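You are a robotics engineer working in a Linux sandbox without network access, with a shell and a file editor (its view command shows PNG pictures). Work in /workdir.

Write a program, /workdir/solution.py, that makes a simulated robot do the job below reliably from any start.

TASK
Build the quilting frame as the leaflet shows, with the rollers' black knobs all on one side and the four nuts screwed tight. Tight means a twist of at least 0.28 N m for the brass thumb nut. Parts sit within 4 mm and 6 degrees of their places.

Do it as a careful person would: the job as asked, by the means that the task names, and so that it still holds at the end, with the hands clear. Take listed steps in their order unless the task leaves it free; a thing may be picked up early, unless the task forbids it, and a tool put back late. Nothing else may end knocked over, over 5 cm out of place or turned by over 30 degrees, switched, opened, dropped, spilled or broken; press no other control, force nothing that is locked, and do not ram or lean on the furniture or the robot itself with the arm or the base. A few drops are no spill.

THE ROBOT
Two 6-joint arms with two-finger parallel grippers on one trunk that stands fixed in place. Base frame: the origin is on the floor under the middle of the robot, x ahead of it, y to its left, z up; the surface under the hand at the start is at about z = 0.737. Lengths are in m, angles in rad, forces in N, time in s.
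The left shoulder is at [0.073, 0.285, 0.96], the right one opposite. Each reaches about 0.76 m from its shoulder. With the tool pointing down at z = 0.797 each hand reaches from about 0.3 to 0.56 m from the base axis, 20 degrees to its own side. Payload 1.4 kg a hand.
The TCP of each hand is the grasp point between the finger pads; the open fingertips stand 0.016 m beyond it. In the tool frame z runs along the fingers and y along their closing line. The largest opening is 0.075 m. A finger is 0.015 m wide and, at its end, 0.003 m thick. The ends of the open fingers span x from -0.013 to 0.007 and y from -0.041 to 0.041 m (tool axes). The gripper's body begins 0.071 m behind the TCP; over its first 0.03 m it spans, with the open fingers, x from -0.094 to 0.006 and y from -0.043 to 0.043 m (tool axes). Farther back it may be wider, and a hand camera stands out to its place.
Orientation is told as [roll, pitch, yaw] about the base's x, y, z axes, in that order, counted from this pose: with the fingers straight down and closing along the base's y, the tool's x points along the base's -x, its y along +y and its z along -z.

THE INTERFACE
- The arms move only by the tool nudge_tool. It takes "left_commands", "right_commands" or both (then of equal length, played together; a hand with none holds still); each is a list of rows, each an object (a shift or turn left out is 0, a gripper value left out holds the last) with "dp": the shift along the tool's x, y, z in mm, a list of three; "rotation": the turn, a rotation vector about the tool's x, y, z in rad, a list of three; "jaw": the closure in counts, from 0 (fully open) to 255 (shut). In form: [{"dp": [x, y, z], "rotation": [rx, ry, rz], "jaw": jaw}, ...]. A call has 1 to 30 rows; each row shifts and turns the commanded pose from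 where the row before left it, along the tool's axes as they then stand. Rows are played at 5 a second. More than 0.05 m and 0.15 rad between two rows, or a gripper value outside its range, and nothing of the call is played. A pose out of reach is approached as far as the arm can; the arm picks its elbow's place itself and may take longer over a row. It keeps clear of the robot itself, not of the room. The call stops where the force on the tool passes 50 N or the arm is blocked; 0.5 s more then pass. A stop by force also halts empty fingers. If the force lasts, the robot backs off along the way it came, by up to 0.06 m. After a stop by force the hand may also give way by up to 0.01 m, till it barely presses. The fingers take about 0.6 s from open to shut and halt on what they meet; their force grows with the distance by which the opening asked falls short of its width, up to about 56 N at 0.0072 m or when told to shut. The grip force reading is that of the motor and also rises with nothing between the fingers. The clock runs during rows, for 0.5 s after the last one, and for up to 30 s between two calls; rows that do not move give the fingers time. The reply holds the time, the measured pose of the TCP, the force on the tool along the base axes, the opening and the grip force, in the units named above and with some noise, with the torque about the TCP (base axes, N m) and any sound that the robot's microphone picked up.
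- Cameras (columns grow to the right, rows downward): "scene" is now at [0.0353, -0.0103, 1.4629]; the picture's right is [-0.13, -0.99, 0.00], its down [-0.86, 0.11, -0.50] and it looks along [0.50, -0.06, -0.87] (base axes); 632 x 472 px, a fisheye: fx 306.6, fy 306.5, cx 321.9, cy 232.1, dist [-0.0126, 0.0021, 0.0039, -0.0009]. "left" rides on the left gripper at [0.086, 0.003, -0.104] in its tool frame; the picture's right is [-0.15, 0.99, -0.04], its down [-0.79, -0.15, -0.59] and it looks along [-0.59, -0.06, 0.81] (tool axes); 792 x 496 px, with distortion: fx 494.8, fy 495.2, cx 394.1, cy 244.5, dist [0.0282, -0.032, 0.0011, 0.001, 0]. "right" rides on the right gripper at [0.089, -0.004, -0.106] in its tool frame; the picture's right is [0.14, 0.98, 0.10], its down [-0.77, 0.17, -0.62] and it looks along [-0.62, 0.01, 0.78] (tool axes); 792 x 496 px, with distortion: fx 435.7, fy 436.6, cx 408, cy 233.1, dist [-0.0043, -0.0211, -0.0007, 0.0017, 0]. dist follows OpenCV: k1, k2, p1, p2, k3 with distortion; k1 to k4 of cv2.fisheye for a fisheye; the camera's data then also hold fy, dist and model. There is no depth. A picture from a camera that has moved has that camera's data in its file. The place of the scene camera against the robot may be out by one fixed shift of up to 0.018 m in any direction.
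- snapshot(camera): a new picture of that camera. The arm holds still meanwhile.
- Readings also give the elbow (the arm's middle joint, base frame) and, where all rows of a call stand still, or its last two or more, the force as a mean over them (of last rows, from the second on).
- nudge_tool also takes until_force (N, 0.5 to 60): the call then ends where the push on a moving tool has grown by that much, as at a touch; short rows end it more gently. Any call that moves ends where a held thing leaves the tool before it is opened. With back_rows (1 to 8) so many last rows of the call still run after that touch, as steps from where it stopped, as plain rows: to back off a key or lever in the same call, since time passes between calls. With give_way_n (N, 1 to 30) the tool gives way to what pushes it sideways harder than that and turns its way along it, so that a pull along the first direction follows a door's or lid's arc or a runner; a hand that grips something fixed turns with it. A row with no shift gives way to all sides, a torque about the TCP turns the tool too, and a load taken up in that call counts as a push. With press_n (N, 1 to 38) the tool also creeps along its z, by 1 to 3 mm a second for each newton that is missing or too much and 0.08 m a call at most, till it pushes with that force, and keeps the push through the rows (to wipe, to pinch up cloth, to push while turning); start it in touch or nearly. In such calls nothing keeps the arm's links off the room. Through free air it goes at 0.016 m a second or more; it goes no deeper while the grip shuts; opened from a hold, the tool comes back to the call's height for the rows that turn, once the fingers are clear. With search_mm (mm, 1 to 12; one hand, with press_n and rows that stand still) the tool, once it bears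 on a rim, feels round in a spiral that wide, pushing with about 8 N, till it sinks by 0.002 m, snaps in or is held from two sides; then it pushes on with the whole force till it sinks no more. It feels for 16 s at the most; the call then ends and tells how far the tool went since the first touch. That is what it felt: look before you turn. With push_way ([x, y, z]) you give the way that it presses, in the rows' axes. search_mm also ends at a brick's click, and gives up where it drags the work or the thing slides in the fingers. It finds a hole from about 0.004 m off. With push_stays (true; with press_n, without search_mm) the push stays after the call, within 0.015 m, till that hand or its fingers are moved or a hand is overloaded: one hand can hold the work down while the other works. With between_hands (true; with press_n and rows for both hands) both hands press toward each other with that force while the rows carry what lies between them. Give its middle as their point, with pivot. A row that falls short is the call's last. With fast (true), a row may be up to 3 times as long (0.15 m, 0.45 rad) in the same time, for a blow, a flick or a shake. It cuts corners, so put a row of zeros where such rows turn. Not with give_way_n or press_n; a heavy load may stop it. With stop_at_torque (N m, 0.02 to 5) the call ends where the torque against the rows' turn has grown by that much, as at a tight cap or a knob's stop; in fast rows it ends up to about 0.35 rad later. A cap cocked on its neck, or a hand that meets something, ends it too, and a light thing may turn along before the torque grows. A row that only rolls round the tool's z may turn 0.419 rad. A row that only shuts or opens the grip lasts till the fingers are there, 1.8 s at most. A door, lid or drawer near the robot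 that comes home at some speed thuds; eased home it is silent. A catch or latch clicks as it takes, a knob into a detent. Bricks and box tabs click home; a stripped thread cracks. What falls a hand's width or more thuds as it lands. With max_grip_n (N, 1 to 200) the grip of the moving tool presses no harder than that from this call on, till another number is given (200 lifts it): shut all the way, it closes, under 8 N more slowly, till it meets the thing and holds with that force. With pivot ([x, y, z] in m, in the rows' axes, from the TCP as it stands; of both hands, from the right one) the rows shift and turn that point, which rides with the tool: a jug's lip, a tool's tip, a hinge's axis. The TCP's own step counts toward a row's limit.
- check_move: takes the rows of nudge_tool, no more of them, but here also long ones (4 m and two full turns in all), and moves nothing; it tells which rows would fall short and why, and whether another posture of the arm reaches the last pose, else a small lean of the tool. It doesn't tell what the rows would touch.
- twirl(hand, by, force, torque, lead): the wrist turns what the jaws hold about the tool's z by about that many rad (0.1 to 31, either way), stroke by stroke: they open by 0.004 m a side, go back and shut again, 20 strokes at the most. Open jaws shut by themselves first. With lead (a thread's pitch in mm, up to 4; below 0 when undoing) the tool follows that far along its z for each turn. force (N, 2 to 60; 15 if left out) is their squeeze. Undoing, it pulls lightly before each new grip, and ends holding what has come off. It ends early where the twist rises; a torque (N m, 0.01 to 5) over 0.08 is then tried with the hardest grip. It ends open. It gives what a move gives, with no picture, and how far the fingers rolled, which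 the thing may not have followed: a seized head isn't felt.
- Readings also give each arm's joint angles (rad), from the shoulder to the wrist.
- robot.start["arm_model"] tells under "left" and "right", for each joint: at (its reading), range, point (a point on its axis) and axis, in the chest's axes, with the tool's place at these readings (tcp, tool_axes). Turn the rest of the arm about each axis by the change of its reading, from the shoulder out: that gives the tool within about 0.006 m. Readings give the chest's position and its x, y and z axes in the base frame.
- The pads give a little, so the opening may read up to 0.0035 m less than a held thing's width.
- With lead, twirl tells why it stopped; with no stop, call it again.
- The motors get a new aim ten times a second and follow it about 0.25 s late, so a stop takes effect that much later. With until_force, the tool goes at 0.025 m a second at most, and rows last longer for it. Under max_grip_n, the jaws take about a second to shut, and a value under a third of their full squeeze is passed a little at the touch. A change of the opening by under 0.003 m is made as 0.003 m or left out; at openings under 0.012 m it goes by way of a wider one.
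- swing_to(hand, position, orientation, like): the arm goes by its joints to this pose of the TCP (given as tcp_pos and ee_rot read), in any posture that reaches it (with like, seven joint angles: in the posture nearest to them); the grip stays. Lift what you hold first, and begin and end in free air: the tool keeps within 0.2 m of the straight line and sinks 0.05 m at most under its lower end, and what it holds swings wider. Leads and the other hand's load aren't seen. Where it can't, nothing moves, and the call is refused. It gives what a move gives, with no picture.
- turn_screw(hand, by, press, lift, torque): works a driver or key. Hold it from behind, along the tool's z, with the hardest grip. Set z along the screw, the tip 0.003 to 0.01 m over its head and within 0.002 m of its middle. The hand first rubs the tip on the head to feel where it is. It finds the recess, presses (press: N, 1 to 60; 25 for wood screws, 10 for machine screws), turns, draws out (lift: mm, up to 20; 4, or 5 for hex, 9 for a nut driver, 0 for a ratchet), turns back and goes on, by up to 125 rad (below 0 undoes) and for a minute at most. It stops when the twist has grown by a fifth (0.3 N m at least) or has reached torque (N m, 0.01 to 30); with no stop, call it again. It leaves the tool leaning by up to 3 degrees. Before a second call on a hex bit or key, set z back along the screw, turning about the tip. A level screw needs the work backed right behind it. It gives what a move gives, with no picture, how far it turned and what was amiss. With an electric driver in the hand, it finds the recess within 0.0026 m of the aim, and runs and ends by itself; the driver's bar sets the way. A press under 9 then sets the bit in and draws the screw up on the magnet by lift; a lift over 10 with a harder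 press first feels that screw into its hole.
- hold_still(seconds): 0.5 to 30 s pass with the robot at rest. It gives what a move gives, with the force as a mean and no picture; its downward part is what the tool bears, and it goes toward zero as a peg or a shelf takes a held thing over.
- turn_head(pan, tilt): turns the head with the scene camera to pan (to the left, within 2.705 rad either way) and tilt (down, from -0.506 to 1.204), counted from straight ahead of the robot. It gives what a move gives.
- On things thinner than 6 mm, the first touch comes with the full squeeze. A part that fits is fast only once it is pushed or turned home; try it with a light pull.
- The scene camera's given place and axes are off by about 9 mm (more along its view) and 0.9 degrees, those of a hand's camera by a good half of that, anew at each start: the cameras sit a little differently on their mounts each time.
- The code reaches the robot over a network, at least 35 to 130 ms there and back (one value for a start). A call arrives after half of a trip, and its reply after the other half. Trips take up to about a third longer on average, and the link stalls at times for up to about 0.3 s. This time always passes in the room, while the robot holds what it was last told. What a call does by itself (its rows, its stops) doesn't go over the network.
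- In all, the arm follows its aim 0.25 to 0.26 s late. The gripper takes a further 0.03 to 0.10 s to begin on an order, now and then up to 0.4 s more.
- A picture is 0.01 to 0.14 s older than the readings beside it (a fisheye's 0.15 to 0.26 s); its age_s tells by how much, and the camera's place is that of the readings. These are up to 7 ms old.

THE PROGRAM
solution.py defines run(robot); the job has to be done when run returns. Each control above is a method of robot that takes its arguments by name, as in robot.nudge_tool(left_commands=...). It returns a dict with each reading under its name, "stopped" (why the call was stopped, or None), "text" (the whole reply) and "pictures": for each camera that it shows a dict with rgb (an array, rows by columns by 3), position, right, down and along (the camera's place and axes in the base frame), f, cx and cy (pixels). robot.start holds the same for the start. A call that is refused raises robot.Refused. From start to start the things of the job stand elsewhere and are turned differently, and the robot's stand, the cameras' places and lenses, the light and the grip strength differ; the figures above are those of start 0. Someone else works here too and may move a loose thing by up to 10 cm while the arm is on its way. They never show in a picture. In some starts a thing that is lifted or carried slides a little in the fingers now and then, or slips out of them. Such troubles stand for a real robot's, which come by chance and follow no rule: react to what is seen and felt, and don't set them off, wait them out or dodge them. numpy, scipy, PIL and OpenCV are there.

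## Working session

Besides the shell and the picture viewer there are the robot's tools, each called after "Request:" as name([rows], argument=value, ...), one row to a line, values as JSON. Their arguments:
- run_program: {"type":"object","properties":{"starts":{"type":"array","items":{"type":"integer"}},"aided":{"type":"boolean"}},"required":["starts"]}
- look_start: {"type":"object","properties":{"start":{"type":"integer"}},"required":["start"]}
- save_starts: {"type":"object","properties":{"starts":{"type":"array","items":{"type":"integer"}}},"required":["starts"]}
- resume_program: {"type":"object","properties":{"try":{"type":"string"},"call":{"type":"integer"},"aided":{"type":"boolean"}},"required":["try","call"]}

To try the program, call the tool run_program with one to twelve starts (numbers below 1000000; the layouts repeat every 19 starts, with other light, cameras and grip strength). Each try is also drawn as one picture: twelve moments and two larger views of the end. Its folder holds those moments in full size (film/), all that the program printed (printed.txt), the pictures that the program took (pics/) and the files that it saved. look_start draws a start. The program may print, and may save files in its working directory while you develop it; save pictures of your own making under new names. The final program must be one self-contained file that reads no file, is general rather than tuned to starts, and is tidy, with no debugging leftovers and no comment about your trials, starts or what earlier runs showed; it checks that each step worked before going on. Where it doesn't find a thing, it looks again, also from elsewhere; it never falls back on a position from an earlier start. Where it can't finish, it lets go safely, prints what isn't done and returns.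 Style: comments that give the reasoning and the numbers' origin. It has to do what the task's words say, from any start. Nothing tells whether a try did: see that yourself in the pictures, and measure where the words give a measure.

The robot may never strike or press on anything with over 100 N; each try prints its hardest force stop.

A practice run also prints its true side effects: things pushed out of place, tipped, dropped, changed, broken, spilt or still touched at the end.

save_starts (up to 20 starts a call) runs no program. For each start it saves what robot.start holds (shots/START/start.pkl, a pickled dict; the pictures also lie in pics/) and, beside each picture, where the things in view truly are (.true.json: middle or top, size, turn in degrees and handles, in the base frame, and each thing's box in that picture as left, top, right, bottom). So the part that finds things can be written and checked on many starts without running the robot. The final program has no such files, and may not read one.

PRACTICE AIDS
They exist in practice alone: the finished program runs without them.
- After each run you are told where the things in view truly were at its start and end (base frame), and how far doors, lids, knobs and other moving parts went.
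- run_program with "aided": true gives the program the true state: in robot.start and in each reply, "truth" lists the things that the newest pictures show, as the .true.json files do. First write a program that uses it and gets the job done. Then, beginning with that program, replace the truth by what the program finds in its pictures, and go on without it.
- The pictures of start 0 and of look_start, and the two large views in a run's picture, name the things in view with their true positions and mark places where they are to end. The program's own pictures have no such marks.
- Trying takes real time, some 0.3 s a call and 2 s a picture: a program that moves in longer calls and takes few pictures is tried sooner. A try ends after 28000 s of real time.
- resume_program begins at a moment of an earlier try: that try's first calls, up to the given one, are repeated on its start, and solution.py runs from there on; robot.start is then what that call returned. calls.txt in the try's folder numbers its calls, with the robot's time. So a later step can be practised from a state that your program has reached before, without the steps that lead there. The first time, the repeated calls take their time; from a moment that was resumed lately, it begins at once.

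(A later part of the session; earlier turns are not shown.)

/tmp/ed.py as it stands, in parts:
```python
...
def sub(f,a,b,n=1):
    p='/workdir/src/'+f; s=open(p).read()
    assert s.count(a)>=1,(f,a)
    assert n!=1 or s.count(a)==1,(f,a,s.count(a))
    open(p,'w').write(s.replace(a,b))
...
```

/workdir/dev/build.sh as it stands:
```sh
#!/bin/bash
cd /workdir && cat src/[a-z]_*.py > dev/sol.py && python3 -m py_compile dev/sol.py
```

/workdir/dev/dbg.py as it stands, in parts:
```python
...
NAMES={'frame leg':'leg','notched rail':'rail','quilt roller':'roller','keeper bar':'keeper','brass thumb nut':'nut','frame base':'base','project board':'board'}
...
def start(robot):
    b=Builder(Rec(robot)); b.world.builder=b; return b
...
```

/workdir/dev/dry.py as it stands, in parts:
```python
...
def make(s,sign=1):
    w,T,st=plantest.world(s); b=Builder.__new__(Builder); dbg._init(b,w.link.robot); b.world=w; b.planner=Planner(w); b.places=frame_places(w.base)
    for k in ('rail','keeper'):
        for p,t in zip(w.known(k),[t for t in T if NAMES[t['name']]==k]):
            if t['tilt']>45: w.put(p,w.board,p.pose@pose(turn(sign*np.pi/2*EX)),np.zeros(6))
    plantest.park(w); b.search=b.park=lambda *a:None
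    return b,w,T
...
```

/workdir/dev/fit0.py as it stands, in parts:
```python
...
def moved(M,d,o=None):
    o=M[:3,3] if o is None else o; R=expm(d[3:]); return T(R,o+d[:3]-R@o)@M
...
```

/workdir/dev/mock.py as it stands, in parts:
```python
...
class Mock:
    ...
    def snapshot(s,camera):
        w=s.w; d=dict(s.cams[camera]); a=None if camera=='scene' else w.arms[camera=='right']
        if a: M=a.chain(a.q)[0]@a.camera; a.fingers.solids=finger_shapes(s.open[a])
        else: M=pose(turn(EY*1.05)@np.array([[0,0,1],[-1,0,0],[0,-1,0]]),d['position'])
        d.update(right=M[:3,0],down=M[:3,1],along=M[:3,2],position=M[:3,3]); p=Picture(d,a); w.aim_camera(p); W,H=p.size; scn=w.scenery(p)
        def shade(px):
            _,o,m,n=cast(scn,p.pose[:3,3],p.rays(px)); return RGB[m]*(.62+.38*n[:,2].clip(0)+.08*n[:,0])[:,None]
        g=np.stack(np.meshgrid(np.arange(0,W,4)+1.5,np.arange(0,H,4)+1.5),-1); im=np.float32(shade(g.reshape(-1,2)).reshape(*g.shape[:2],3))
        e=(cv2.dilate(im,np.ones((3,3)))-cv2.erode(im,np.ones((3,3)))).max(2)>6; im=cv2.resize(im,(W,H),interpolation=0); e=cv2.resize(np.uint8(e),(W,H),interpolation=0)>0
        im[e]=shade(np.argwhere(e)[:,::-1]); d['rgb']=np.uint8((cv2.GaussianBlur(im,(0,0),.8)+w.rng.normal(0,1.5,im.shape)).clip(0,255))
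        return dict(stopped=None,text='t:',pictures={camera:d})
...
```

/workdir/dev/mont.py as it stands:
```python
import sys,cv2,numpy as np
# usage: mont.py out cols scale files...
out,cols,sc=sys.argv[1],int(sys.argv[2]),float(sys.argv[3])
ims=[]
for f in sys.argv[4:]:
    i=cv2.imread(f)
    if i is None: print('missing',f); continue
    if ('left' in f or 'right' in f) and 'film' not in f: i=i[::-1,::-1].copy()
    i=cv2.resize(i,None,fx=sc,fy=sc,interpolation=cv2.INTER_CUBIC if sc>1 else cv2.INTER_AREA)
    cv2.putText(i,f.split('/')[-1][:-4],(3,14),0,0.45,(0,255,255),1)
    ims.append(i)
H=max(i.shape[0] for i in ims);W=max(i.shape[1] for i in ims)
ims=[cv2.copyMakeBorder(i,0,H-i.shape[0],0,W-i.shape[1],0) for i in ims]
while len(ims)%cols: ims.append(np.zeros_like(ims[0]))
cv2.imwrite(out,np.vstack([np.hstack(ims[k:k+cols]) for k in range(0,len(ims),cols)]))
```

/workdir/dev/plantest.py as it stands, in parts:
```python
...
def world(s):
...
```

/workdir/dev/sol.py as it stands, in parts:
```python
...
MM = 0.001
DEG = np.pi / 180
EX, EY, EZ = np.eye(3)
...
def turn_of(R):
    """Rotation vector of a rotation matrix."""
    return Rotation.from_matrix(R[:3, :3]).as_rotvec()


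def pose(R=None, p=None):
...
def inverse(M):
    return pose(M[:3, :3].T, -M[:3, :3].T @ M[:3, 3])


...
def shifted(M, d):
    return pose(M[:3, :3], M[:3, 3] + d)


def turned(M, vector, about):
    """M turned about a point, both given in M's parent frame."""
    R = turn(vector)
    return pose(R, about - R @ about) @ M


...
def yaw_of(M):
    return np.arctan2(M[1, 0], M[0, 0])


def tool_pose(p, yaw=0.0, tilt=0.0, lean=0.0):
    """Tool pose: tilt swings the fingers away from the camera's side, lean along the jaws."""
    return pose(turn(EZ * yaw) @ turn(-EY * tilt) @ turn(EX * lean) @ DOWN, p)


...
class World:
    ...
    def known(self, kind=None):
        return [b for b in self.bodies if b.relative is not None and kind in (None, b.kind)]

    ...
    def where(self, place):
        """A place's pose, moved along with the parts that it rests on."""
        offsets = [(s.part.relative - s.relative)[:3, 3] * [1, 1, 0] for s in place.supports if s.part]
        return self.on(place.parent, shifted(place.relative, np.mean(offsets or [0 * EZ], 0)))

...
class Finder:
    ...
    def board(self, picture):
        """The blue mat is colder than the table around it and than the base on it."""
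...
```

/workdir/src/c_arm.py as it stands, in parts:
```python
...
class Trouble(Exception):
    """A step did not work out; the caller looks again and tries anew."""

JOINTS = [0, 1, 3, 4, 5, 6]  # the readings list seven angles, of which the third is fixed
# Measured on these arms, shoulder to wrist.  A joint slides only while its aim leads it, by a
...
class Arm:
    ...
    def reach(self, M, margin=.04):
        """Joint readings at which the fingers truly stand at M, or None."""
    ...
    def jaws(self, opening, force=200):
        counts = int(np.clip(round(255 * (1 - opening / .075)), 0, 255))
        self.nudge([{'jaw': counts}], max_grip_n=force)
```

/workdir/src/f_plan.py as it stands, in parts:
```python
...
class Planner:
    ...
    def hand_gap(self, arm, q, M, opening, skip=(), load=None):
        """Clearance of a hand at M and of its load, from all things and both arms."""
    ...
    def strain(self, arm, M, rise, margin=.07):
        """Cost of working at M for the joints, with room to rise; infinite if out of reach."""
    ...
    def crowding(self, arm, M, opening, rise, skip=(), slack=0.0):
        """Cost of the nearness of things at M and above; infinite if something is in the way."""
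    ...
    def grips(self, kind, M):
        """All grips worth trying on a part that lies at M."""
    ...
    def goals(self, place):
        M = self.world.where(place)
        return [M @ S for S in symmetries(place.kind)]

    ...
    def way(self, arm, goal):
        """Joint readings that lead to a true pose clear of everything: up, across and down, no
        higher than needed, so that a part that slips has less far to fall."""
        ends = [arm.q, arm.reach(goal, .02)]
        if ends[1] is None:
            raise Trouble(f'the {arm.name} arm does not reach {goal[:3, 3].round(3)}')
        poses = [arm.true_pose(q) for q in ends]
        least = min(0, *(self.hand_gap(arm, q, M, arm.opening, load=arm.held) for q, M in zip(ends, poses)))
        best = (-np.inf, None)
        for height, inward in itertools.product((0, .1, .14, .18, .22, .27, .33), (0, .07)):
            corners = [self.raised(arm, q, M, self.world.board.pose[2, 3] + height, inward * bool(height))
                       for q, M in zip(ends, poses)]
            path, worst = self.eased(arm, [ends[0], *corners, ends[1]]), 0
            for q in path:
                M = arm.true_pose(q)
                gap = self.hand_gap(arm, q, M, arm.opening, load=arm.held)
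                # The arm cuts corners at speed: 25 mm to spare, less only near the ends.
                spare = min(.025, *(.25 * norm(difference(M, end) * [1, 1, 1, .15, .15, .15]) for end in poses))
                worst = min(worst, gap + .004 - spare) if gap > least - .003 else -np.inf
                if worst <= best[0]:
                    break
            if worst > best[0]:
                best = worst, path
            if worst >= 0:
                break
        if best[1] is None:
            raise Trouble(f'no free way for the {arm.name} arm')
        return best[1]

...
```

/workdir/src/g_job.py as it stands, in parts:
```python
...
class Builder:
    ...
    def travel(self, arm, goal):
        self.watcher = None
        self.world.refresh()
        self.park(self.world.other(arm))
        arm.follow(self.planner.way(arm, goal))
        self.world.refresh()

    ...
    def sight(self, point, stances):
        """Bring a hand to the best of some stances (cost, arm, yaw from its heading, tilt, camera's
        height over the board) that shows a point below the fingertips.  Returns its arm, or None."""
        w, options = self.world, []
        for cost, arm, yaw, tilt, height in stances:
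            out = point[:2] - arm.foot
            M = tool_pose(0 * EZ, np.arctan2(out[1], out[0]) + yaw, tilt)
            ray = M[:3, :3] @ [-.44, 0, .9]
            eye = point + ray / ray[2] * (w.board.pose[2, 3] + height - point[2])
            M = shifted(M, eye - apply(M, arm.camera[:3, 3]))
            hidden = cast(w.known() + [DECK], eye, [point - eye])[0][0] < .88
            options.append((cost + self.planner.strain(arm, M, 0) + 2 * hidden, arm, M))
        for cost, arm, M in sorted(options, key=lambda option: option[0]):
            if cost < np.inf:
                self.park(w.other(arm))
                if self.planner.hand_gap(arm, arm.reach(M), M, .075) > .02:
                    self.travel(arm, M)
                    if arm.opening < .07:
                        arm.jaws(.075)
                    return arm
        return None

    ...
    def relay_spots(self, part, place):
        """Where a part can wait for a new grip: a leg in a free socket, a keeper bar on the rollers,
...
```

```bash
cd /workdir && bash dev/build.sh; (timeout 570 python3 dev/mock.py 2 > /tmp/m2.txt 2>&1 &) ; timeout 560 python3 dev/dry.py all 2 0 1 4 5 6 2>&1 | tail -20; tail -5 /tmp/m2.txt; grep -c . /tmp/mock2/log.txt; grep -E "Trying|CRASH|Giving|built|Not done" /tmp/mock2/log.txt
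```

```text
2  leg:l/t68/w22/r26 leg:r/t30/w22/r73 leg:r/t53/w22/r42 leg:r/t15/w22/r30 rai:l/t15/w19/r54 rai:r/t30/w19/r34 rol:l/t15/w23/r54 rol:l/t15/w23/r50 rol:l/t15/w23/r44 kee>:r/t45/w19/r83 kee:l/t23/w19/r35 kee:r/t23/w19/r81 nut:l/t30/w25/r75 nut:r/t38/w25/r81 nut:l/t15/w25/r72 nut:r/t15/w25/r63
0  leg:r/t45/w22/r39 leg:r/t15/w22/r67 leg:r/t23/w22/r57 leg:r/t15/w22/r51 rai:l/t23/w19/r83 rai:r/t15/w19/r60 rol:l/t15/w22/r85 rol:l/t15/w22/r84 rol:l/t15/w22/r81 kee:r/t38/w19/r39 kee:NONE(47s) nut:l/t15/w25/r86(6s) nut:r/t15/w25/r81(6s) nut:l/t8/w25/r77(6s) nut:r/t15/w25/r75(6s)
1  leg>:r/t38/w7/r31 leg:l/t45/w23/r32 leg:r/t45/w23/r37 leg:r/t60/w23/r39 leg:r/t23/w23/r36 rai:l/t30/w19/r80 rai:r/t45/w28/r19 rol:l/t23/w23/r55 rol:l/t15/w23/r42 rol:l/t15/w23/r37 kee:l/t53/w19/r26 kee:r/t30/w19/r82 nut:l/t38/w26/r84 nut:r/t45/w26/r84 nut:l/t15/w26/r68 nut:r/t23/w26/r73
4  leg>:r/t45/w22/r38(8s) leg:l/t45/w22/r56 leg:r/t45/w22/r82 leg:r/t45/w22/r57 leg:r/t45/w22/r34 rai:l/t30/w18/r55 rai:NONE(2s) rol:l/t15/w22/r47 rol:l/t23/w22/r60 rol:l/t15/w22/r50 kee:r/t53/w18/r39 kee:r/t30/w18/r42 nut:l/t45/w25/r82 nut:r/t45/w25/r42 nut:l/t15/w25/r39 nut:r/t15/w25/r45
5  leg>:r/t45/w23/r34(7s) leg:l/t45/w23/r73 leg:r/t38/w23/r83 leg:r/t45/w23/r59 leg:r/t30/w23/r35 rai:l/t53/w19/r24 rai>:r/t15/w23/r53(109s) rai>:r/t15/w23/r27(62s) rai>:r/t15/w23/r63(69s) rai>:r/t15/w23/r63(68s) rai>:r/t15/w23/r63(69s) LOOP rol:l/t23/w23/r49 rol:l/t15/w23/r37 rol:l/t23/w23/r47 kee:r/t53/w19/r60 kee:r/t30/w19/r70 nut:l/t45/w26/r72 nut:r/t38/w26/r76 nut:l/t23/w26/r47 nut:r/t8/w26/r47
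Trying again, as no free way for the left arm.
Giving up, as no free way for the left arm.
Not done: leg in place, rail in place, rail in place, roller in place, roller in place, roller in place, keepe
real 99 s, cpu 97 s
robot time 288.1999999999947
127
Trying again, as no free way for the left arm.
Trying again, as no free way for the left arm.
Trying again, as no free way for the left arm.
Trying again, as no free way for the left arm.
Trying again, as no free way for the left arm.
Trying again, as no free way for the left arm.
Trying again, as no free way for the left arm.
Giving up, as no free way for the left arm.
Not done: leg in place, rail in place, rail in place, roller in place, roller in place, roller in place, keeper in place, keeper in place, nut in place, nut in place, nut in place, nut in place.
```

```bash
cd /workdir && cat dev/dbg.py dev/plantest.py; cat dev/lg.py dev/track.py
```

```text
"""Development hooks: logging, overlays, checkpoints. Not part of the final program."""
import sys, os, pickle, time, glob
os.environ.setdefault('OPENBLAS_NUM_THREADS','1')
sys.path.insert(0,'/workdir/dev')
import sol
from sol import *
np.set_printoptions(precision=1,suppress=True,linewidth=170)
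NAMES={'frame leg':'leg','notched rail':'rail','quilt roller':'roller','keeper bar':'keeper','brass thumb nut':'nut','frame base':'base','project board':'board'}
class Rec:
    def __init__(s,robot,n0=0):
        s.robot=robot; s.start=robot.start; s.Refused=robot.Refused; s.n=n0; s.truth=robot.start.get('truth')
        s.f=open('log.pkl','wb'); s.put('start',{},robot.start)
    def put(s,n,k,r):
        r=dict(r); r['pictures']={c:{a:b for a,b in p.items() if a!='rgb'} for c,p in r.get('pictures',{}).items()}
        pickle.dump((n,k,r),s.f); s.f.flush()
    def __getattr__(s,n):
        if n.startswith('__'): raise AttributeError(n)
        def f(**k):
            try: r=getattr(s.robot,n)(**k)
            except s.Refused as e: print('   REFUSED',n,e); raise
            s.n+=1; s.put(n,k,r); s.truth=r.get('truth',s.truth)
            ex=[l for l in r['text'].split('\n') if not l.startswith(('t:','left_','right_','chest','head pan','taken','left joints allow','right joints allow'))]
            if ex or r['stopped']: print('   #%d %s:'%(s.n,n),r['stopped'],'|'.join(ex)[:400])
            return r
        return f
def overlay(w,pic,sc=1):
    scn=w.scenery(pic)
    E=Edges(pic,scn,[b for b in scn if b.kind not in ('arm','robot')])
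    im=cv2.resize(pic.rgb[...,::-1].astype(np.uint8),None,fx=sc,fy=sc,interpolation=cv2.INTER_CUBIC)
    if len(E.pixels):
        o,wt=E.candidates(pic,4); _,bel=nearest_edges(o,wt,0*o[:,0],1.2)
        for p,b in zip(E.pixels,bel): cv2.circle(im,tuple((((p+.5)*sc-.5)*16).round().astype(int)),14,(0,255,0) if b>.4 else (0,0,255),-1,cv2.LINE_AA,4)
    return im[::-1,::-1].copy() if pic.arm else im
def dump(obj,link,f):
    r=link.robot; link.robot=None
    try: pickle.dump(obj,open(f,'wb'))
    finally: link.robot=r
_absorb=World.absorb
SAVE=[True]
def absorb(w,pic,*a,**k):
    n=getattr(w.link.robot,'n',0); name=pic.arm.name if pic.arm else 'scene'; t=time.process_time()
    if SAVE[0]:
        os.makedirs('dbg',exist_ok=True); rgb,tn,bl=pic.rgb,pic.tones,pic.blurs
        pic.rgb=cv2.imencode('.jpg',rgb.astype(np.uint8),[1,98,cv2.IMWRITE_JPEG_SAMPLING_FACTOR,0x111111])[1]; pic.tones=None; pic.blurs={}
        dump((w,pic,a,k),w.link,'dbg/%04d.pkl'%n); pic.rgb,pic.tones,pic.blurs=rgb,tn,bl
    before={b:b.relative for b in w.known()}; h=pic.pose.copy()
    _absorb(w,pic,*a,**k)
    d=difference(pic.pose,h); s=''
    for b in w.known():
        if b.seen>6:
            e=difference(b.relative,before[b]); big=norm(e[:3])>.001 or norm(e[3:])>.017
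            if big or b.match<.65 or isinstance(b.parent,Arm): s+=' %s%d:%.2f/%d'%(b.kind[:3],w.bodies.index(b),b.match,b.seen)+('%s%s'%(e[:3]*1000,e[3:]/DEG) if big else '')
    T=getattr(w.link.robot,'truth',None)
    if T and pic.arm and pic.arm.held: s+=' '+held_error(w,pic.arm.held,T)
    print('  look #%d %s cam %.1fmm %.2fdeg s=%.4f f=%.2f (%.1fs)'%(n,name,norm(d[:3])*1000,norm(d[3:])/DEG,w.scale,pic.arm.fingers.match if pic.arm else 0,time.process_time()-t),s)
    if SAVE[0]: cv2.imwrite('dbg/%04d.jpg'%n,overlay(w,pic),[1,88])
World.absorb=absorb
def loadlook(run,n):
    w,pic,a,k=pickle.load(open(rundir(run)+'/dbg/%04d.pkl'%n,'rb'))
    pic.rgb=cv2.imdecode(pic.rgb,1).astype(np.float32); pic.tones=tones_of(pic.rgb); SAVE[0]=False
    for b in w.bodies: b.solids=SHAPES[b.kind]; b.__dict__.setdefault('rough',False)
    for x in w.arms:
        if not hasattr(x,'leads'): x.leads,x.leads_P=LEADS.ravel(),np.diag(LEADS_SPREAD.ravel()**2)
    return w,pic,a,k
def from_truth(w,things):
    """rough start values from the truth, for experiments"""
    g={}
    for t in things: g.setdefault(NAMES[t['name']],[]).append(t)
    w.scale=g['roller'][0]['size'][0]/.302; yaw=g['roller'][0]['yaw']*DEG
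    r=np.mean([t['centre'] for t in g['roller']],0); l=np.mean([t['centre'] for t in g['leg']],0); c=(r*395+l*338)/733; c[2]=g['nut'][0]['foot_top_z'][0]
    w.put(w.board,None,flat(c,yaw),spread(3,2,0,.7))
    w.put(w.base,w.board,w.on(w.board,flat([.035,0,.02])),spread(1,0,0,.5))
    for k in ('leg','rail','roller','keeper','nut'):
        for b,t in zip([b for b in w.bodies if b.kind==k],g[k]):
            p=np.array(t['centre'])
            if k=='leg': p[2]=c[2]+20*w.mm
            if k=='roller': p=p-turn(EZ*t['yaw']*DEG)[:,0]*4.5*w.mm
            w.put(b,w.board,flat(p,t['yaw']*DEG),spread(2,.5,0,1*(k!='nut')))
def compare(w,truth):
    out=[]
    for t in truth:
        k=NAMES[t['name']]; off={'leg':51,'base':-10,'board':7}.get(k,0)
        ds=[apply(b.pose,[0,0,off*w.mm])-t['centre'] for b in w.known(k)]
        if ds: out.append('%s%s'%(k[:3],min(ds,key=norm)*1000))
    print('  vs truth',*out)
def resume(robot,run,n):
    w,pic,a,k=loadlook(run,n); w.link.robot=Rec(robot,n); w.absorb(pic,*a,**k); SAVE[0]=True
    return w,w.link.robot
OFF={'leg':[0,0,50.8],'base':[0,0,-10],'roller':[4.7,0,0]}
def held_error(w,h,T):
    def err(b):
        c=apply(b.pose,np.array(OFF.get(b.kind,[0,0,0]))*w.mm); ts=[t for t in T if NAMES.get(t['name'])==b.kind]
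        if not ts: return None,None
        t=min(ts,key=lambda t:norm(c-t['centre'])); return (c-t['centre'])*1000,t
    e,t=err(h)
    if t is None: return ''
    refs=sorted([b for b in w.known()[1:] if b is not h],key=lambda b:norm(b.pose[:3,3]-h.pose[:3,3]))[:5]
    r=[x for x in (err(b)[0] for b in refs) if x is not None and norm(x)<15]
    return 'ERR%s tilt %s/%.1f'%(e-(np.mean(r[:3],0) if r else 0),t['tilt'],np.arccos(min(1,abs(h.pose[2,2])))/DEG)
def start(robot):
    b=Builder(Rec(robot)); b.world.builder=b; return b
def again(robot,run,n):
    w,r=resume(robot,run,n); return w.builder
def rundir(run):
    return glob.glob('/workdir/runs/'+(run if isinstance(run,str) else '%03d_*'%run))[0]
def readlog(run):
    f=open(rundir(run)+'/log.pkl','rb'); L=[]
    while True:
        try: L.append(pickle.load(f))
        except EOFError: return L
def truth_at(run,n=None):
    """latest known truth of each thing (by clustering over the replies up to n)"""
    T=[]
    for _,_,r in readlog(run)[:n]:
        for t in r.get('truth') or []:
            if t['name'] in NAMES: T=[u for u in T if u['name']!=t['name'] or norm(np.subtract(u['centre'],t['centre']))>.015]+[t]
    return T
def to_world(w,T):
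    """rigid map from true coordinates to the filter's, by legs and rollers"""
    A,B=[],[]
    for t in T:
        k=NAMES[t['name']]
        if k in ('leg','roller','nut'):
            c=min([apply(b.pose,np.array(OFF.get(k,[0,0,0]))*w.mm) for b in w.known(k)]+[np.zeros(3)],key=lambda c:norm(c-t['centre']))
            if norm(c-t['centre'])<.028: A.append(t['centre']); B.append(c)
    A,B=np.array(A),np.array(B); a,b=A-A.mean(0),B-B.mean(0)
    R=turn(EZ*np.arctan2((a[:,0]*b[:,1]-a[:,1]*b[:,0]).sum(),(a[:,:2]*b[:,:2]).sum()))
    return pose(R,B.mean(0)-R@A.mean(0))
def logged(run):
    """send prints to a file, so that the tool's reply stays short"""
    def f(robot):
        out=sys.stdout; sys.stdout=open('log.txt','w',buffering=1); t=time.time()
        try: run(robot)
        except Exception:
            import traceback; e=traceback.format_exc(); print(e); print('! CRASH',e.strip().split('\n')[-1])
        finally:
            sys.stdout=out
            print(*[l.strip()[:110] for l in open('log.txt') if l.startswith(('Trying','Giving','Not done','The ','!'))][-12:],'real %.0f s, cpu %.0f s'%(time.time()-t,time.process_time()),sep='\n')
    return f
_init=Builder.__init__
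def _binit(s,robot):
    _init(s,robot if isinstance(robot,Rec) else Rec(robot)); s.world.builder=s
Builder.__init__=_binit
import sys; sys.path.insert(0,'/workdir/dev')
from dbg import *
import json
def world(s):
    st=pickle.load(open('/workdir/shots/%d/start.pkl'%s,'rb')); w=World(Link(type('r',(),{'start':st})))
    T={}
    for f in glob.glob('/workdir/shots/%d/pics/*.true.json'%s):
        j=json.load(open(f)); j=j if isinstance(j,list) else j['things']
        for t in j: T[(t['name'],tuple(t['centre']))]=t
    T=[t for t in T.values() if t['name'] in NAMES]
    from_truth(w,T)
    return w,T,st
def park(w):
    for a in w.arms: a.q=a.reach(tool_pose([.25,a.side*.5,.97],a.side*.8,0))
    w.refresh()
if __name__=='__main__':
  for s in map(int,sys.argv[1:]):
    w,T,st=world(s); park(w); P=Planner(w); t0=time.time(); print('== start',s,w.board.pose[:3,3]*1000); done=[]; out=''
    for pl in frame_places(w.base):
        best=None; cand=[b for b in w.known(pl.kind) if b not in done]
        for b in cand:
            r=P.transfer(b,pl,limit=best[0] if best else np.inf)
            if r: best=(*r,b)
        if best:
            c,a,g,b=best; M=b.pose@g.relative; out+=' %s:%s%.1f/t%d/w%d'%(pl.kind[:3],a.name[0],c,np.arccos(-M[2,2])/DEG+.5,g.width*1000)
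        else: out+=' %s:NONE'%pl.kind[:3]; b=cand[0] if cand else [x for x in w.bodies if x.kind==pl.kind and x not in done][0]
        w.put(b,w.base,w.where(pl),np.zeros(6)); done.append(b)
        if pl.kind=='nut':
            M=shifted(b.pose,-EZ*7*w.mm); w.put(b,w.base,M,np.zeros(6)); a,t,y0,y1=P.strokes(M)
            out+=' [D%d %s t%d %d..%d]'%(min(norm(M[:2,3]-x.foot) for x in w.arms)*1000,a and a.name[0],t/DEG+.5,y0/DEG,y1/DEG)
    print(out,'%.0fs'%(time.time()-t0),flush=True)
import sys,re,glob
d=glob.glob('/workdir/runs/'+sys.argv[1])[0]; a,b=int(sys.argv[2]),int(sys.argv[3]); n=0; out=''
for l in open(d+'/log.txt'):
    m=re.search(r'#(\d+)',l)
    if m: n=int(m.group(1))
    if a<=n<=b and (not l.startswith('         try') or len(sys.argv)>4):
        l=re.sub(r' s=\S+ f=\S+ \(\S+\)','',l); l=re.sub(r'\s+',' ',re.sub(r'(\.\d\d)\d+',r'\1',l)).replace('[ ','[').replace(' ]',']').strip()
        out+=('; ' if l.startswith(('lower','seen','wiggled','stroke')) else '\n')+l[:260]
print(out)
"""print when things truly moved, interleaved with the main log lines"""
import sys,re; sys.path.insert(0,'/workdir/dev')
from dbg import *
run=sys.argv[1]; name=sys.argv[2] if len(sys.argv)>2 else 'frame base'; thr=float(sys.argv[3]) if len(sys.argv)>3 else 2
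ev=[]; last=None
for i,(n,k,r) in enumerate(readlog(run)):
    for t in r.get('truth') or []:
        if t['name']==name and r.get('pictures'):
            v=np.r_[np.array(t['centre'])*1000,t['yaw']]
            if last is None or norm((v-last)*[1,1,1,2])>thr: ev.append((i,'%s %s'%(name[6:],v if last is None else v-last))); last=v
n=0
for l in open(rundir(run)+'/log.txt'):
    m=re.search(r'#(\d+)',l)
    if m: n=int(m.group(1))
    if l.startswith(('TAKE','SCREW','Trying')): ev.append((n+.5,re.sub(r'(\.\d)\d+',r'\1',l.strip())[:70]))
print('; '.join('%d %s'%e for e in sorted(ev,key=lambda e:e[0])))
```

```bash
cd /workdir && grep -v "   try" /tmp/mock2/log.txt | cut -c1-200 | sed -n 12,75p
```

```text
  look #31 left cam 0.6mm 0.11deg s=0.9581 f=0.89 (0.1s) 
  look #37 left cam 0.4mm 0.08deg s=0.9584 f=0.89 (0.1s)  leg2:0.87/45
  look #42 right cam 0.9mm 0.08deg s=0.9582 f=0.88 (0.7s)  leg2:0.33/22 rol8:0.63/26 rol9:0.23/11
  look #43 left cam 0.0mm 0.05deg s=0.9583 f=0.89 (0.1s)  leg2:0.88/74
  look #45 right cam 0.1mm 0.01deg s=0.9581 f=0.88 (0.7s)  leg2:0.43/23 rol8:0.33/26
  look #46 left cam 1.7mm 0.18deg s=0.9576 f=0.89 (0.1s)  leg2:0.88/73
  look #48 right cam 0.1mm 0.01deg s=0.9576 f=0.88 (0.8s)  leg2:0.37/28 rol8:0.43/29
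  look #49 left cam 0.3mm 0.03deg s=0.9574 f=0.89 (0.1s)  leg2:0.88/74
      lower 7.4 7.8
      lower -3.0 -2.9
  look #52 right cam 0.1mm 0.02deg s=0.9574 f=0.88 (1.6s)  leg2:0.02/13 rai7:0.47/50
  look #53 left cam 0.8mm 0.15deg s=0.9573 f=0.89 (0.1s)  leg2:0.88/63
      seen -2.9
   mock: set [ 2.2 -0.4 -2.9 -4.  -8.8 -4. ]
  look #57 left cam 0.5mm 0.10deg s=0.9574 f=0.89 (0.1s) 
      sits [-0.1 -0.   0.   1.1  2.9  2.6] 0.8904748883761219
TAKE leg 1 right True 30.000061940958087 0.02297806891382136
  look #64 right cam 0.7mm 0.07deg s=0.9577 f=0.89 (0.2s) 
  look #66 right cam 0.2mm 0.02deg s=0.9577 f=0.89 (0.3s) 
  look #72 right cam 0.2mm 0.05deg s=0.9579 f=0.89 (0.2s)  leg4:0.86/61
  look #76 left cam 0.3mm 0.07deg s=0.9580 f=0.88 (0.7s)  leg4:0.45/24
  look #77 right cam 0.9mm 0.05deg s=0.9578 f=0.89 (0.1s)  leg4:0.88/85
  look #79 left cam 0.1mm 0.00deg s=0.9579 f=0.86 (0.7s)  leg4:0.49/24
  look #80 right cam 0.2mm 0.07deg s=0.9579 f=0.89 (0.1s)  leg4:0.87/82
      lower 8.7 8.7
      lower -2.3 -2.3
      lower -3.0 -2.7
  look #84 left cam 0.1mm 0.01deg s=0.9580 f=0.86 (0.6s)  leg4:0.65/8 rai6:0.57/84
  look #85 right cam 0.7mm 0.05deg s=0.9581 f=0.89 (0.1s)  leg4:0.88/70
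      seen -3.0
   mock: set [ 0.4 -0.  -2.1  2.2 -5.8  5.8]
  look #89 right cam 0.4mm 0.07deg s=0.9581 f=0.89 (0.1s) 
      sits [ 0.2  0.1 -0.7  0.4 -3.6 -8.9] 0.8317828876059444
TAKE leg 2 right True 52.50001937370378 0.022994399825568456
  look #96 right cam 0.2mm 0.03deg s=0.9582 f=0.89 (0.2s) 
  look #98 right cam 0.1mm 0.03deg s=0.9582 f=0.89 (0.2s) 
  look #104 right cam 0.2mm 0.01deg s=0.9583 f=0.89 (0.1s)  leg3:0.88/58
  look #108 left cam 0.7mm 0.13deg s=0.9580 f=0.83 (2.0s)  leg3:0.33/9
  look #109 right cam 0.6mm 0.08deg s=0.9580 f=0.89 (0.2s)  leg3:0.89/54
  look #111 left cam 0.0mm 0.00deg s=0.9579 f=0.82 (0.8s)  leg3:0.47/12
  look #112 right cam 0.1mm 0.00deg s=0.9578 f=0.89 (0.2s)  leg3:0.87/54
      lower 8.4 8.4
      lower -2.6 -2.6
      lower -3.0 -2.4
  look #116 left cam 0.0mm 0.01deg s=0.9578 f=0.80 (2.0s)  bas1:0.54/102 rai7:0.50/150
  look #117 right cam 0.1mm 0.02deg s=0.9577 f=0.89 (0.2s)  bas1:0.62/7 leg3:0.85/51
      seen -2.5
   mock: set [ 0.1  0.5 -2.2  5.2 -0.8 -0.9]
  look #121 right cam 0.2mm 0.04deg s=0.9577 f=0.89 (0.2s) 
      sits [-0.   0.1 -0.1 -1.4  3.4 -0.3] 0.885176872931409
TAKE leg 3 right True 15.000443929402588 0.02298526982630892
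  look #128 right cam 0.2mm 0.07deg s=0.9577 f=0.89 (0.1s) 
  look #130 right cam 0.0mm 0.00deg s=0.9577 f=0.89 (0.1s) 
  look #136 right cam 0.1mm 0.02deg s=0.9577 f=0.89 (0.1s)  leg5:0.83/69
Trying again, as no free way for the left arm.
  look #138 scene cam 1.2mm 0.09deg s=0.9577 f=0.00 (1.6s)  leg2:0.64/28
Trying again, as no free way for the left arm.
  look #140 scene cam 0.7mm 0.05deg s=0.9577 f=0.00 (1.6s)  leg2:0.62/28
Trying again, as no free way for the left arm.
  look #142 scene cam 0.5mm 0.04deg s=0.9577 f=0.00 (1.6s)  leg2:0.63/28
Trying again, as no free way for the left arm.
  look #144 scene cam 0.4mm 0.03deg s=0.9577 f=0.00 (1.7s)  leg2:0.63/27
Trying again, as no free way for the left arm.
  look #146 scene cam 0.4mm 0.03deg s=0.9577 f=0.00 (1.7s)  leg2:0.62/27
```

```bash
cd /workdir && python3 dev/mont.py pics/a.png 2 1 /tmp/mock2/dbg/0042.jpg /tmp/mock2/dbg/0079.jpg /tmp/mock2/dbg/0111.jpg /tmp/mock2/dbg/0116.jpg
```

```text
(no output)
```

View /workdir/pics/a.png

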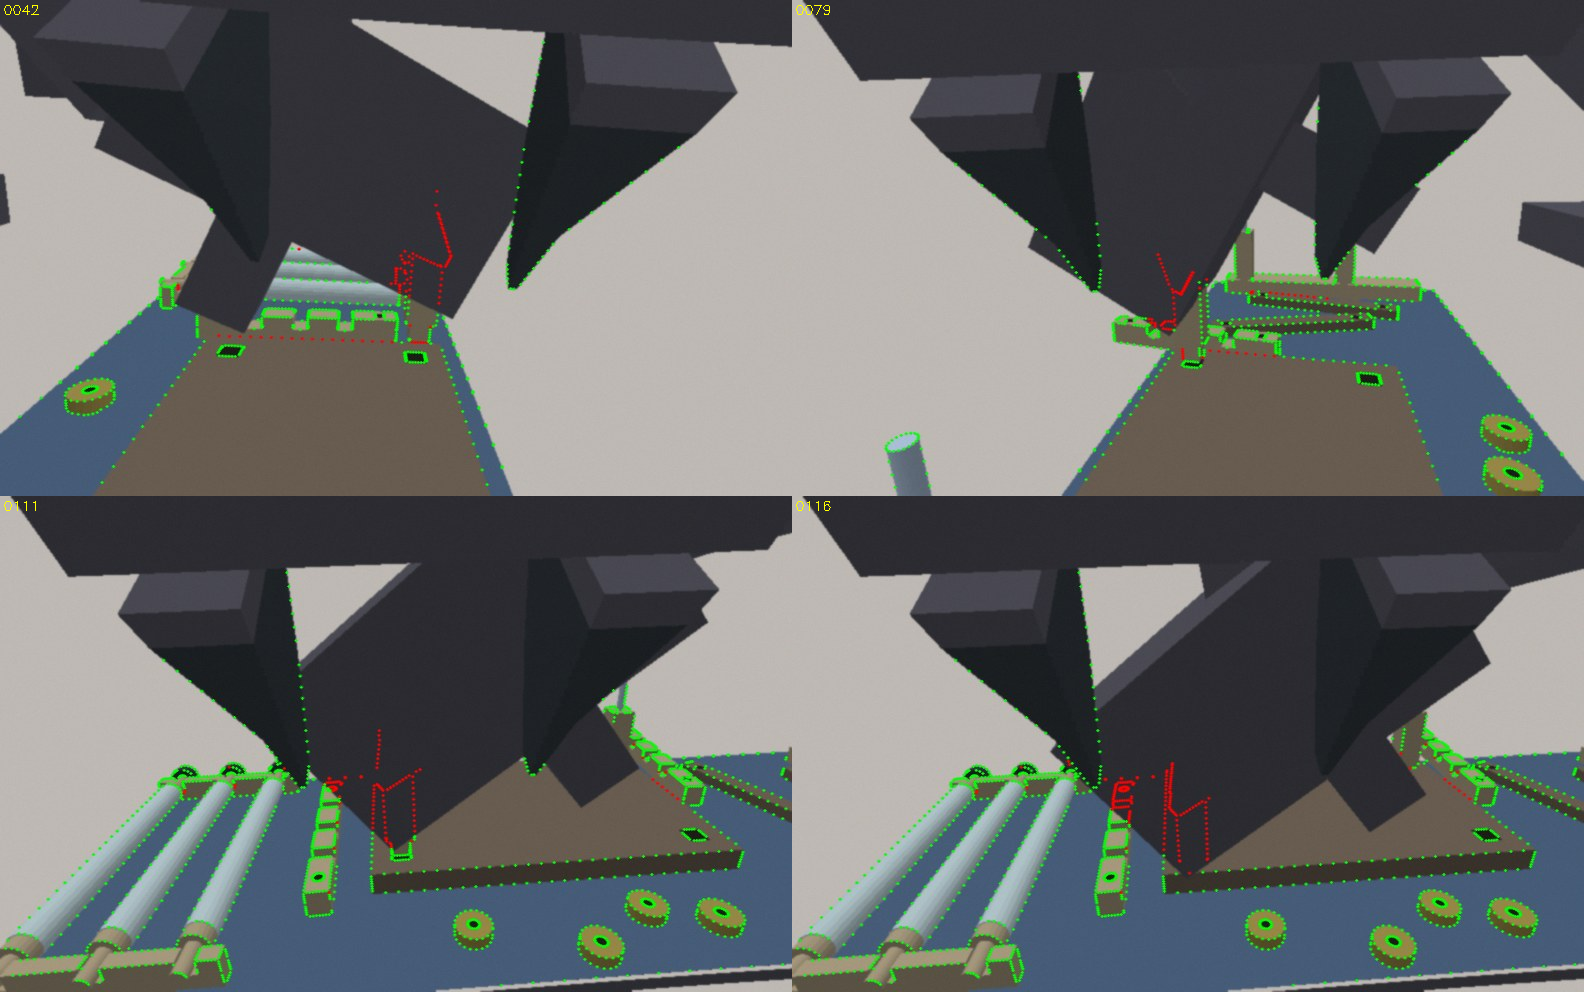

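```bash
cd /workdir && cat > /tmp/e.py <<'EOF'
import sys; sys.path.insert(0,'/workdir/dev')
from ed import *
sub('dev/mock.py',"        d.update(right=","        for x in w.arms: x.held=s.grab[x]\n        d.update(right=") if 0 else None
EOF
cat dev/ed.py; sed -i 's/^        d.update(right=/        for x in w.arms: x.held=s.grab[x]\n        d.update(right=/' dev/mock.py
cat > dev/tab.py <<'EOF'
import sys; sys.path.insert(0,'/workdir/dev')
from dbg import *
import plantest
for l in map(int,sys.argv[1:]):
    for s in range(l,400,19):
        if not os.path.exists('/workdir/shots/%d'%s): continue
        try: w,T,st=plantest.world(s)
        except Exception as e: print(s,'err'); continue
        o='%d/%d B(%d,%d,%d)'%(l,s,*(w.board.pose[:2,3]*1000),yaw_of(w.board.pose)/DEG)
        for k in('rail','keeper'):
            for t in sorted([t for t in T if NAMES[t['name']]==k],key=lambda t:-t['centre'][1]):
                o+=' %s(%d,%d,y%d%s)'%(k[0],t['centre'][0]*1000,t['centre'][1]*1000,(t['yaw']+90)%180-90,',T%d'%t['tilt'] if t['tilt']>1 else '')
        print(o)
EOF
python3 dev/tab.py $(seq 0 18)
```

```text
import re
def sub(f,a,b,n=1):
    p='/workdir/src/'+f; s=open(p).read()
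    assert s.count(a)>=1,(f,a)
    assert n!=1 or s.count(a)==1,(f,a,s.count(a))
    open(p,'w').write(s.replace(a,b))
def between(f,a,b,new):
    p='/workdir/src/'+f; s=open(p).read()
    i=s.index(a); j=s.index(b,i) if b else len(s)
    open(p,'w').write(s[:i]+new+s[j:])
0/0 B(371,-5,-4) r(416,180,y-11) r(461,-455,y6) k(214,-274,y89) k(396,-304,y-7)
0/19 B(372,-5,-4) r(416,180,y-11) r(461,-455,y6) k(214,-274,y89) k(396,-304,y-7)
0/38 B(372,-5,-4) r(416,180,y-11) r(461,-455,y6) k(214,-274,y89) k(396,-304,y-7)
0/57 B(372,-5,-4) r(416,180,y-11) r(461,-455,y6) k(214,-274,y89) k(396,-304,y-7)
1/1 B(538,45,1) r(477,266,y-10) r(722,-290,y-90) k(448,-197,y-6) k(496,-295,y-4)
1/20 B(538,45,1) r(477,266,y-10) r(722,-290,y-90) k(448,-197,y-6) k(496,-295,y-4)
1/39 B(538,45,1) r(477,266,y-10) r(722,-290,y-90) k(448,-197,y-6) k(496,-295,y-4)
1/58 B(538,45,1) r(477,266,y-10) r(722,-290,y-90) k(448,-197,y-6) k(496,-295,y-4)
2/2 B(484,56,-4) r(505,249,y-2) r(596,-142,y-10) k(496,-196,y12) k(461,-261,y-13)
2/21 B(484,55,-4) r(505,249,y-2) r(596,-142,y-10) k(496,-196,y12) k(461,-261,y-13)
2/40 B(484,55,-4) r(505,249,y-2) r(596,-142,y-10) k(496,-196,y12) k(461,-261,y-13)
2/59 B(484,55,-4) r(505,249,y-2) r(596,-142,y-10) k(496,-196,y12) k(461,-261,y-13)
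3/3 B(471,56,-3) r(489,268,y-2) r(476,-129,y-6) k(412,-180,y-10) k(408,-247,y13)
3/22 B(471,56,-3) r(489,268,y-2) r(476,-129,y-6) k(412,-180,y-10) k(408,-247,y13)
3/41 B(471,56,-3) r(489,268,y-2) r(476,-129,y-6) k(412,-180,y-10) k(408,-247,y13)
4/4 B(541,-13,5) r(527,178,y15) r(708,-39,y-84) k(451,-298,y-6) k(625,-319,y14)
4/23 B(541,-13,5) r(527,178,y15) r(704,-38,y-86) k(451,-298,y-6) k(625,-319,y14)
4/42 B(526,-14,5) r(527,178,y15) r(706,-37,y-83) k(451,-298,y-6) k(625,-319,y14)
5/5 B(523,-44,-5) r(345,43,y-88,T90) r(446,-225,y-16) k(503,-325,y0) k(509,-377,y7)
5/24 B(523,-44,-5) r(341,43,y-87,T90) r(446,-225,y-16) k(503,-325,y0) k(509,-377,y7)
5/43 B(507,-43,-5) r(349,43,y-87,T90) r(446,-225,y-16) k(503,-325,y0) k(509,-377,y7)
6/6 B(483,55,0) r(477,259,y2) r(316,26,y88) k(518,-179,y8) k(493,-274,y0)
6/25 B(478,56,0) r(477,259,y2) r(311,25,y84) k(518,-179,y8) k(493,-274,y0)
6/44 B(483,55,0) r(477,259,y2) r(309,25,y87) k(518,-179,y8) k(493,-274,y0)
7/7 B(461,97,-2) r(461,294,y-3) r(484,-96,y-13) k(457,-167,y11) k(469,-226,y0)
7/26 B(460,82,-2) r(461,294,y-3) r(484,-96,y-13) k(457,-167,y11) k(469,-226,y0)
7/45 B(461,97,-2) r(461,294,y-3) r(484,-96,y-13) k(457,-167,y11) k(469,-226,y0)
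8/8 B(503,-24,-2) r(518,173,y-5) r(534,-476,y-10,T90) k(507,-294,y-28) k(443,-337,y-12)
8/27 B(487,-24,-2) r(518,173,y-5) r(534,-481,y-10,T90) k(507,-294,y-28) k(443,-337,y-12)
8/46 B(503,-24,-2) r(518,173,y-5) r(535,-477,y-10,T90) k(507,-294,y-28) k(443,-337,y-12)
9/9 B(507,93,-3) r(389,323,y-11) r(506,-120,y-16) k(585,-190,y20) k(575,-335,y-4,T90)
9/28 B(507,93,-3) r(389,323,y-11) r(506,-120,y-16) k(585,-190,y20) k(575,-331,y-4,T90)
9/47 B(507,93,-3) r(389,323,y-11) r(506,-120,y-16) k(585,-190,y20) k(575,-330,y-4,T90)
10/10 B(537,126,3) r(533,332,y0) r(718,-185,y-83) k(575,-123,y-1) k(556,-158,y0)
10/29 B(537,126,3) r(533,332,y0) r(718,-185,y-83) k(575,-123,y-1) k(556,-158,y0)
10/48 B(537,126,3) r(533,332,y0) r(718,-185,y-83) k(575,-123,y-1) k(556,-158,y0)
11/11 B(475,-15,-3) r(494,202,y-8) r(461,-223,y-9) k(310,-295,y87) k(529,-317,y36)
11/30 B(459,-14,-3) r(494,202,y-8) r(461,-223,y-9) k(310,-295,y87) k(529,-317,y36)
11/49 B(475,-15,-3) r(494,202,y-8) r(461,-223,y-9) k(310,-295,y87) k(529,-317,y36)
12/12 B(519,61,2) r(510,267,y3) r(584,-134,y-10) k(552,-214,y-2) k(516,-260,y-14)
12/31 B(519,61,2) r(510,267,y3) r(584,-134,y-10) k(552,-214,y-2) k(516,-260,y-14)
12/50 B(520,61,2) r(510,267,y3) r(584,-134,y-10) k(552,-214,y-2) k(516,-260,y-14)
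13/13 B(483,134,1) r(498,354,y10) r(334,-94,y-80) k(492,-120,y2) k(483,-176,y-11)
13/32 B(483,134,1) r(498,354,y10) r(334,-94,y-80) k(492,-120,y2) k(483,-176,y-11)
13/51 B(483,134,1) r(498,354,y10) r(334,-94,y-80) k(492,-120,y2) k(483,-176,y-11)
14/14 B(491,26,-3) r(519,239,y-5) r(491,-156,y-10) k(410,-201,y0) k(593,-248,y-2)
14/33 B(491,26,-3) r(519,239,y-5) r(491,-156,y-10) k(410,-201,y0) k(593,-248,y-2)
14/52 B(491,26,-3) r(519,239,y-5) r(491,-156,y-10) k(410,-201,y0) k(593,-248,y-2)
15/15 B(506,118,-1) r(469,352,y-2) r(433,-79,y8) k(552,-128,y-2) k(528,-200,y6)
15/34 B(506,118,-1) r(469,352,y-2) r(433,-79,y8) k(552,-128,y-2) k(528,-200,y6)
15/53 B(506,118,-1) r(469,352,y-2) r(433,-79,y8) k(552,-128,y-2) k(528,-200,y6)
16/16 B(397,103,2) r(406,311,y-7) r(224,63,y-77,T13) k(288,-138,y87) k(466,-191,y31)
16/35 B(397,103,2) r(406,311,y-7) r(224,63,y-77,T13) k(288,-138,y87) k(466,-191,y31)
16/54 B(397,103,2) r(406,311,y-7) r(224,63,y-76,T13) k(288,-138,y87) k(466,-191,y31)
17/17 B(490,24,4) r(409,230,y15) r(504,-180,y4) k(553,-224,y4) k(547,-277,y-3)
17/36 B(490,24,4) r(409,230,y15) r(504,-180,y4) k(553,-224,y4) k(547,-277,y-3)
17/55 B(490,24,4) r(409,230,y15) r(504,-180,y4) k(553,-224,y4) k(547,-277,y-3)
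18/18 B(403,41,-6) r(430,256,y-11) r(409,-164,y-12) k(485,-235,y-6) k(382,-278,y-14)
18/37 B(403,41,-6) r(430,256,y-11) r(409,-164,y-12) k(485,-235,y-6) k(382,-278,y-14)
18/56 B(403,41,-6) r(430,256,y-11) r(409,-164,y-12) k(485,-235,y-6) k(382,-278,y-14)
```

```bash
cd /workdir && cat > /tmp/e.py <<'EOF'
import sys; sys.path.insert(0,'/workdir/dev')
from ed import *
sub('c_arm.py','''JOINTS = [0, 1''','''class NoWay(Trouble):
    """An arm cannot get to a pose; it has not moved."""


JOINTS = [0, 1''')
sub('f_plan.py',"raise Trouble(f'no free way","raise NoWay(f'no free way")
sub('f_plan.py',"raise Trouble(f'the {arm.name} arm does not reach","raise NoWay(f'the {arm.name} arm does not reach")
sub('g_job.py','''                    self.travel(arm, M)
                    if arm.opening < .07:
                        arm.jaws(.075)
                    return arm
''','''                    with contextlib.suppress(NoWay):
                        self.travel(arm, M)
                        if arm.opening < .07:
                            arm.jaws(.075)
                        return arm
''')
EOF
python3 /tmp/e.py; bash dev/build.sh; (timeout 900 python3 dev/mock.py 2 > /tmp/m2.txt 2>&1 &)
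cat > /tmp/t.py <<'EOF'
import sys; sys.path.insert(0,'/workdir/dev')
from dry import *
b,w,T=make(5); P=b.planner
part=[r for r in w.known('rail') if abs(r.pose[2,2])<.5][0]; pl=b.places[4]
print(part.pose)
t=time.time(); spots=b.relay_spots(part,pl); print(time.time()-t,len(spots))
t=time.time(); G=P.grips('rail',part.pose); print(len(G),time.time()-t)
t=time.time(); ok=[(a,g) for a in w.arms for g in G if P.strain(a,part.pose@g.relative,.025)<9]; print(len(ok),time.time()-t)
t=time.time(); ok=[(a,g) for a,g in ok if P.crowding(a,part.pose@g.relative,g.opening,.025)<9]; print(len(ok),time.time()-t)
print(sorted(set((a.name,round(g.width*1000)) for a,g in ok)))
for s in spots[:8]:
    r=[(P.hand_gap(a,a.reach(M@g.relative),M@g.relative,g.opening,(part,)),a.name) for a,g in ok for M in P.goals(s) if P.strain(a,M@g.relative,.012)<9]
    print(w.where(s)[:3,3]*1000,round(yaw_of(w.where(s))/DEG),len(r),max(r or [0]))
EOF
python3 /tmp/t.py; python3 dev/lg.py 023_start128 400 2000 | grep -E "twist|SCREW|Trying" | cut -c1-200 | head -20
```

```text
[[-0.  -0.   1.   0.3]
 [ 1.  -0.   0.   0. ]
 [ 0.   1.   0.   0.8]
 [ 0.   0.   0.   1. ]]
2.299103021621704 48
360 0.015025615692138672
323 0.4567127227783203
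161 6.923943281173706
[('left', 23), ('right', 23)]
[492.2 176.  776.3] -5 0 0
[492.2 176.  776.3] 175 59 (np.float64(-0.007893750962348267), 'left')
[542.1 171.6 776.3] -5 0 0
[542.1 171.6 776.3] 175 47 (np.float64(-0.011170350340557966), 'left')
[592.  167.3 776.3] 175 33 (np.float64(-0.014039793832239992), 'left')
[592.  167.3 776.3] -5 0 0
[477.5   8.  795.6] -95 0 0
[477.5   8.  795.6] 85 160 (np.float64(-0.001578282186624954), 'right')
Trying again, as a nut is no longer where it was.
SCREW left [45. 39.7 -70.3] 0.00
twist 40 0.16 [0.0, 0.38, 0.4, 0.49, 0.46] gap 0.3
Trying again, as the hand does not get to a nut.
SCREW right [50. 81.8 -38.2] 0.00
twist 40 0.17 [0.0, 0.3, 0.36, 0.45, 0.55] gap 0.1
SCREW left [10. 82.3 -117.7] 0.00
twist 40 0.11 [0.0, 0.43, 0.51] gap -0.0
Trying again, as no way to get a nut to its place.
Trying again, as no way to get a nut to its place.
Trying again, as no way to get a nut to its place.
Trying again, as no way to get a nut to its place.
Trying again, as no way to get a nut to its place.
Trying again, as no way to get a nut to its place.
Trying again, as no way to get a nut to its place.
```

```bash
cd /workdir; cat /tmp/m2.txt; grep -E "Trying|CRASH|Giving|built|Not done" /tmp/mock2/log.txt; grep -E "look.*leg[0-9]:" /tmp/mock2/log.txt | cut -c1-130 | head -14; grep -n "NoWay" src/*.py; pgrep -af mock.py
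```

```text
  look #14 scene cam 0.6mm 0.04deg s=0.9580 f=0.00 (0.2s)  leg2:0.59/44 leg3:0.60/41
  look #37 left cam 0.4mm 0.08deg s=0.9584 f=0.89 (0.1s)  leg2:0.87/45
  look #42 right cam 0.9mm 0.07deg s=0.9578 f=0.89 (0.8s)  leg2:0.71/18
  look #43 left cam 0.1mm 0.05deg s=0.9578 f=0.89 (0.1s)  leg2:0.88/74
  look #45 right cam 0.1mm 0.01deg s=0.9577 f=0.89 (0.8s)  leg2:0.78/23
  look #46 left cam 0.9mm 0.16deg s=0.9578 f=0.89 (0.1s)  leg2:0.88/74
  look #48 right cam 0.1mm 0.01deg s=0.9576 f=0.89 (0.3s)  leg2:0.83/23
  look #49 left cam 0.2mm 0.12deg s=0.9577 f=0.89 (0.1s)  leg2:0.88/74
  look #52 right cam 0.1mm 0.01deg s=0.9576 f=0.89 (0.3s)  leg2:0.81/14
  look #53 left cam 1.2mm 0.20deg s=0.9575 f=0.89 (0.1s)  leg2:0.88/63
  look #72 right cam 0.2mm 0.04deg s=0.9581 f=0.89 (0.1s)  leg4:0.86/62
  look #76 left cam 0.3mm 0.07deg s=0.9581 f=0.89 (0.5s)  leg4:0.86/25
  look #77 right cam 0.9mm 0.05deg s=0.9578 f=0.89 (0.1s)  leg4:0.87/94
  look #79 left cam 0.1mm 0.01deg s=0.9579 f=0.89 (0.2s)  leg4:0.82/24
src/c_arm.py:8:class NoWay(Trouble):
src/f_plan.py:322:            raise NoWay(f'the {arm.name} arm does not reach {goal[:3, 3].round(3)}')
src/f_plan.py:343:            raise NoWay(f'no free way for the {arm.name} arm')
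src/g_job.py:179:                    with contextlib.suppress(NoWay):
2209 timeout 900 python3 dev/mock.py 2
```

```bash
cd /workdir && cp solution.py dev/stub.py && cat > solution.py <<'EOF'
import sys; sys.path.insert(0,'/workdir/dev')
from dbg import *
def run(robot):
    b=start(robot); w=b.world; a=w.arms[1]
    def rows(poses):
        out=[]; A=a.aim
        for M in poses:
            D=inverse(A)@M; out.append({'dp':(D[:3,3]/MM).tolist(),'rotation':turn_of(D).tolist()}); A=M
        return out
    a.jaws(.029)
    first=True
    for y,yaw,tilt in ((-.274,90,0),(-.274,90,15),(-.22,90,15),(-.22,90,38),(-.33,-90,15),(.06,90,15)):
        res=[]
        for lean in (0,8,16):
            lo=None
            for x in np.arange(.26,.17,-.005):
                M=tool_pose([x,y,.747+.003+.016],yaw*DEG,tilt*DEG); M=turned(M,EY*lean*DEG,[x,y,.75])
                r=robot.check_move(right_commands=rows([shifted(M,[.12,0,.2]),shifted(M,[.12,0,0]),M]))
                if first: ok=r['text']; print(ok[:300]); first=False
                if 'short' in r['text'] and 'short' not in ok or len(r['text'])>len(ok)+40:
                    if lean==0: print(r['text'][:330])
                    break
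                lo=x
            res.append(None if lo is None else round(lo*1000))
        print(y,yaw,tilt,res)
EOF
cat /tmp/m2.txt
```

```text
The frame is built and its four nuts are tight.
real 234 s, cpu 231 s
robot time 1972.2000000001765
```

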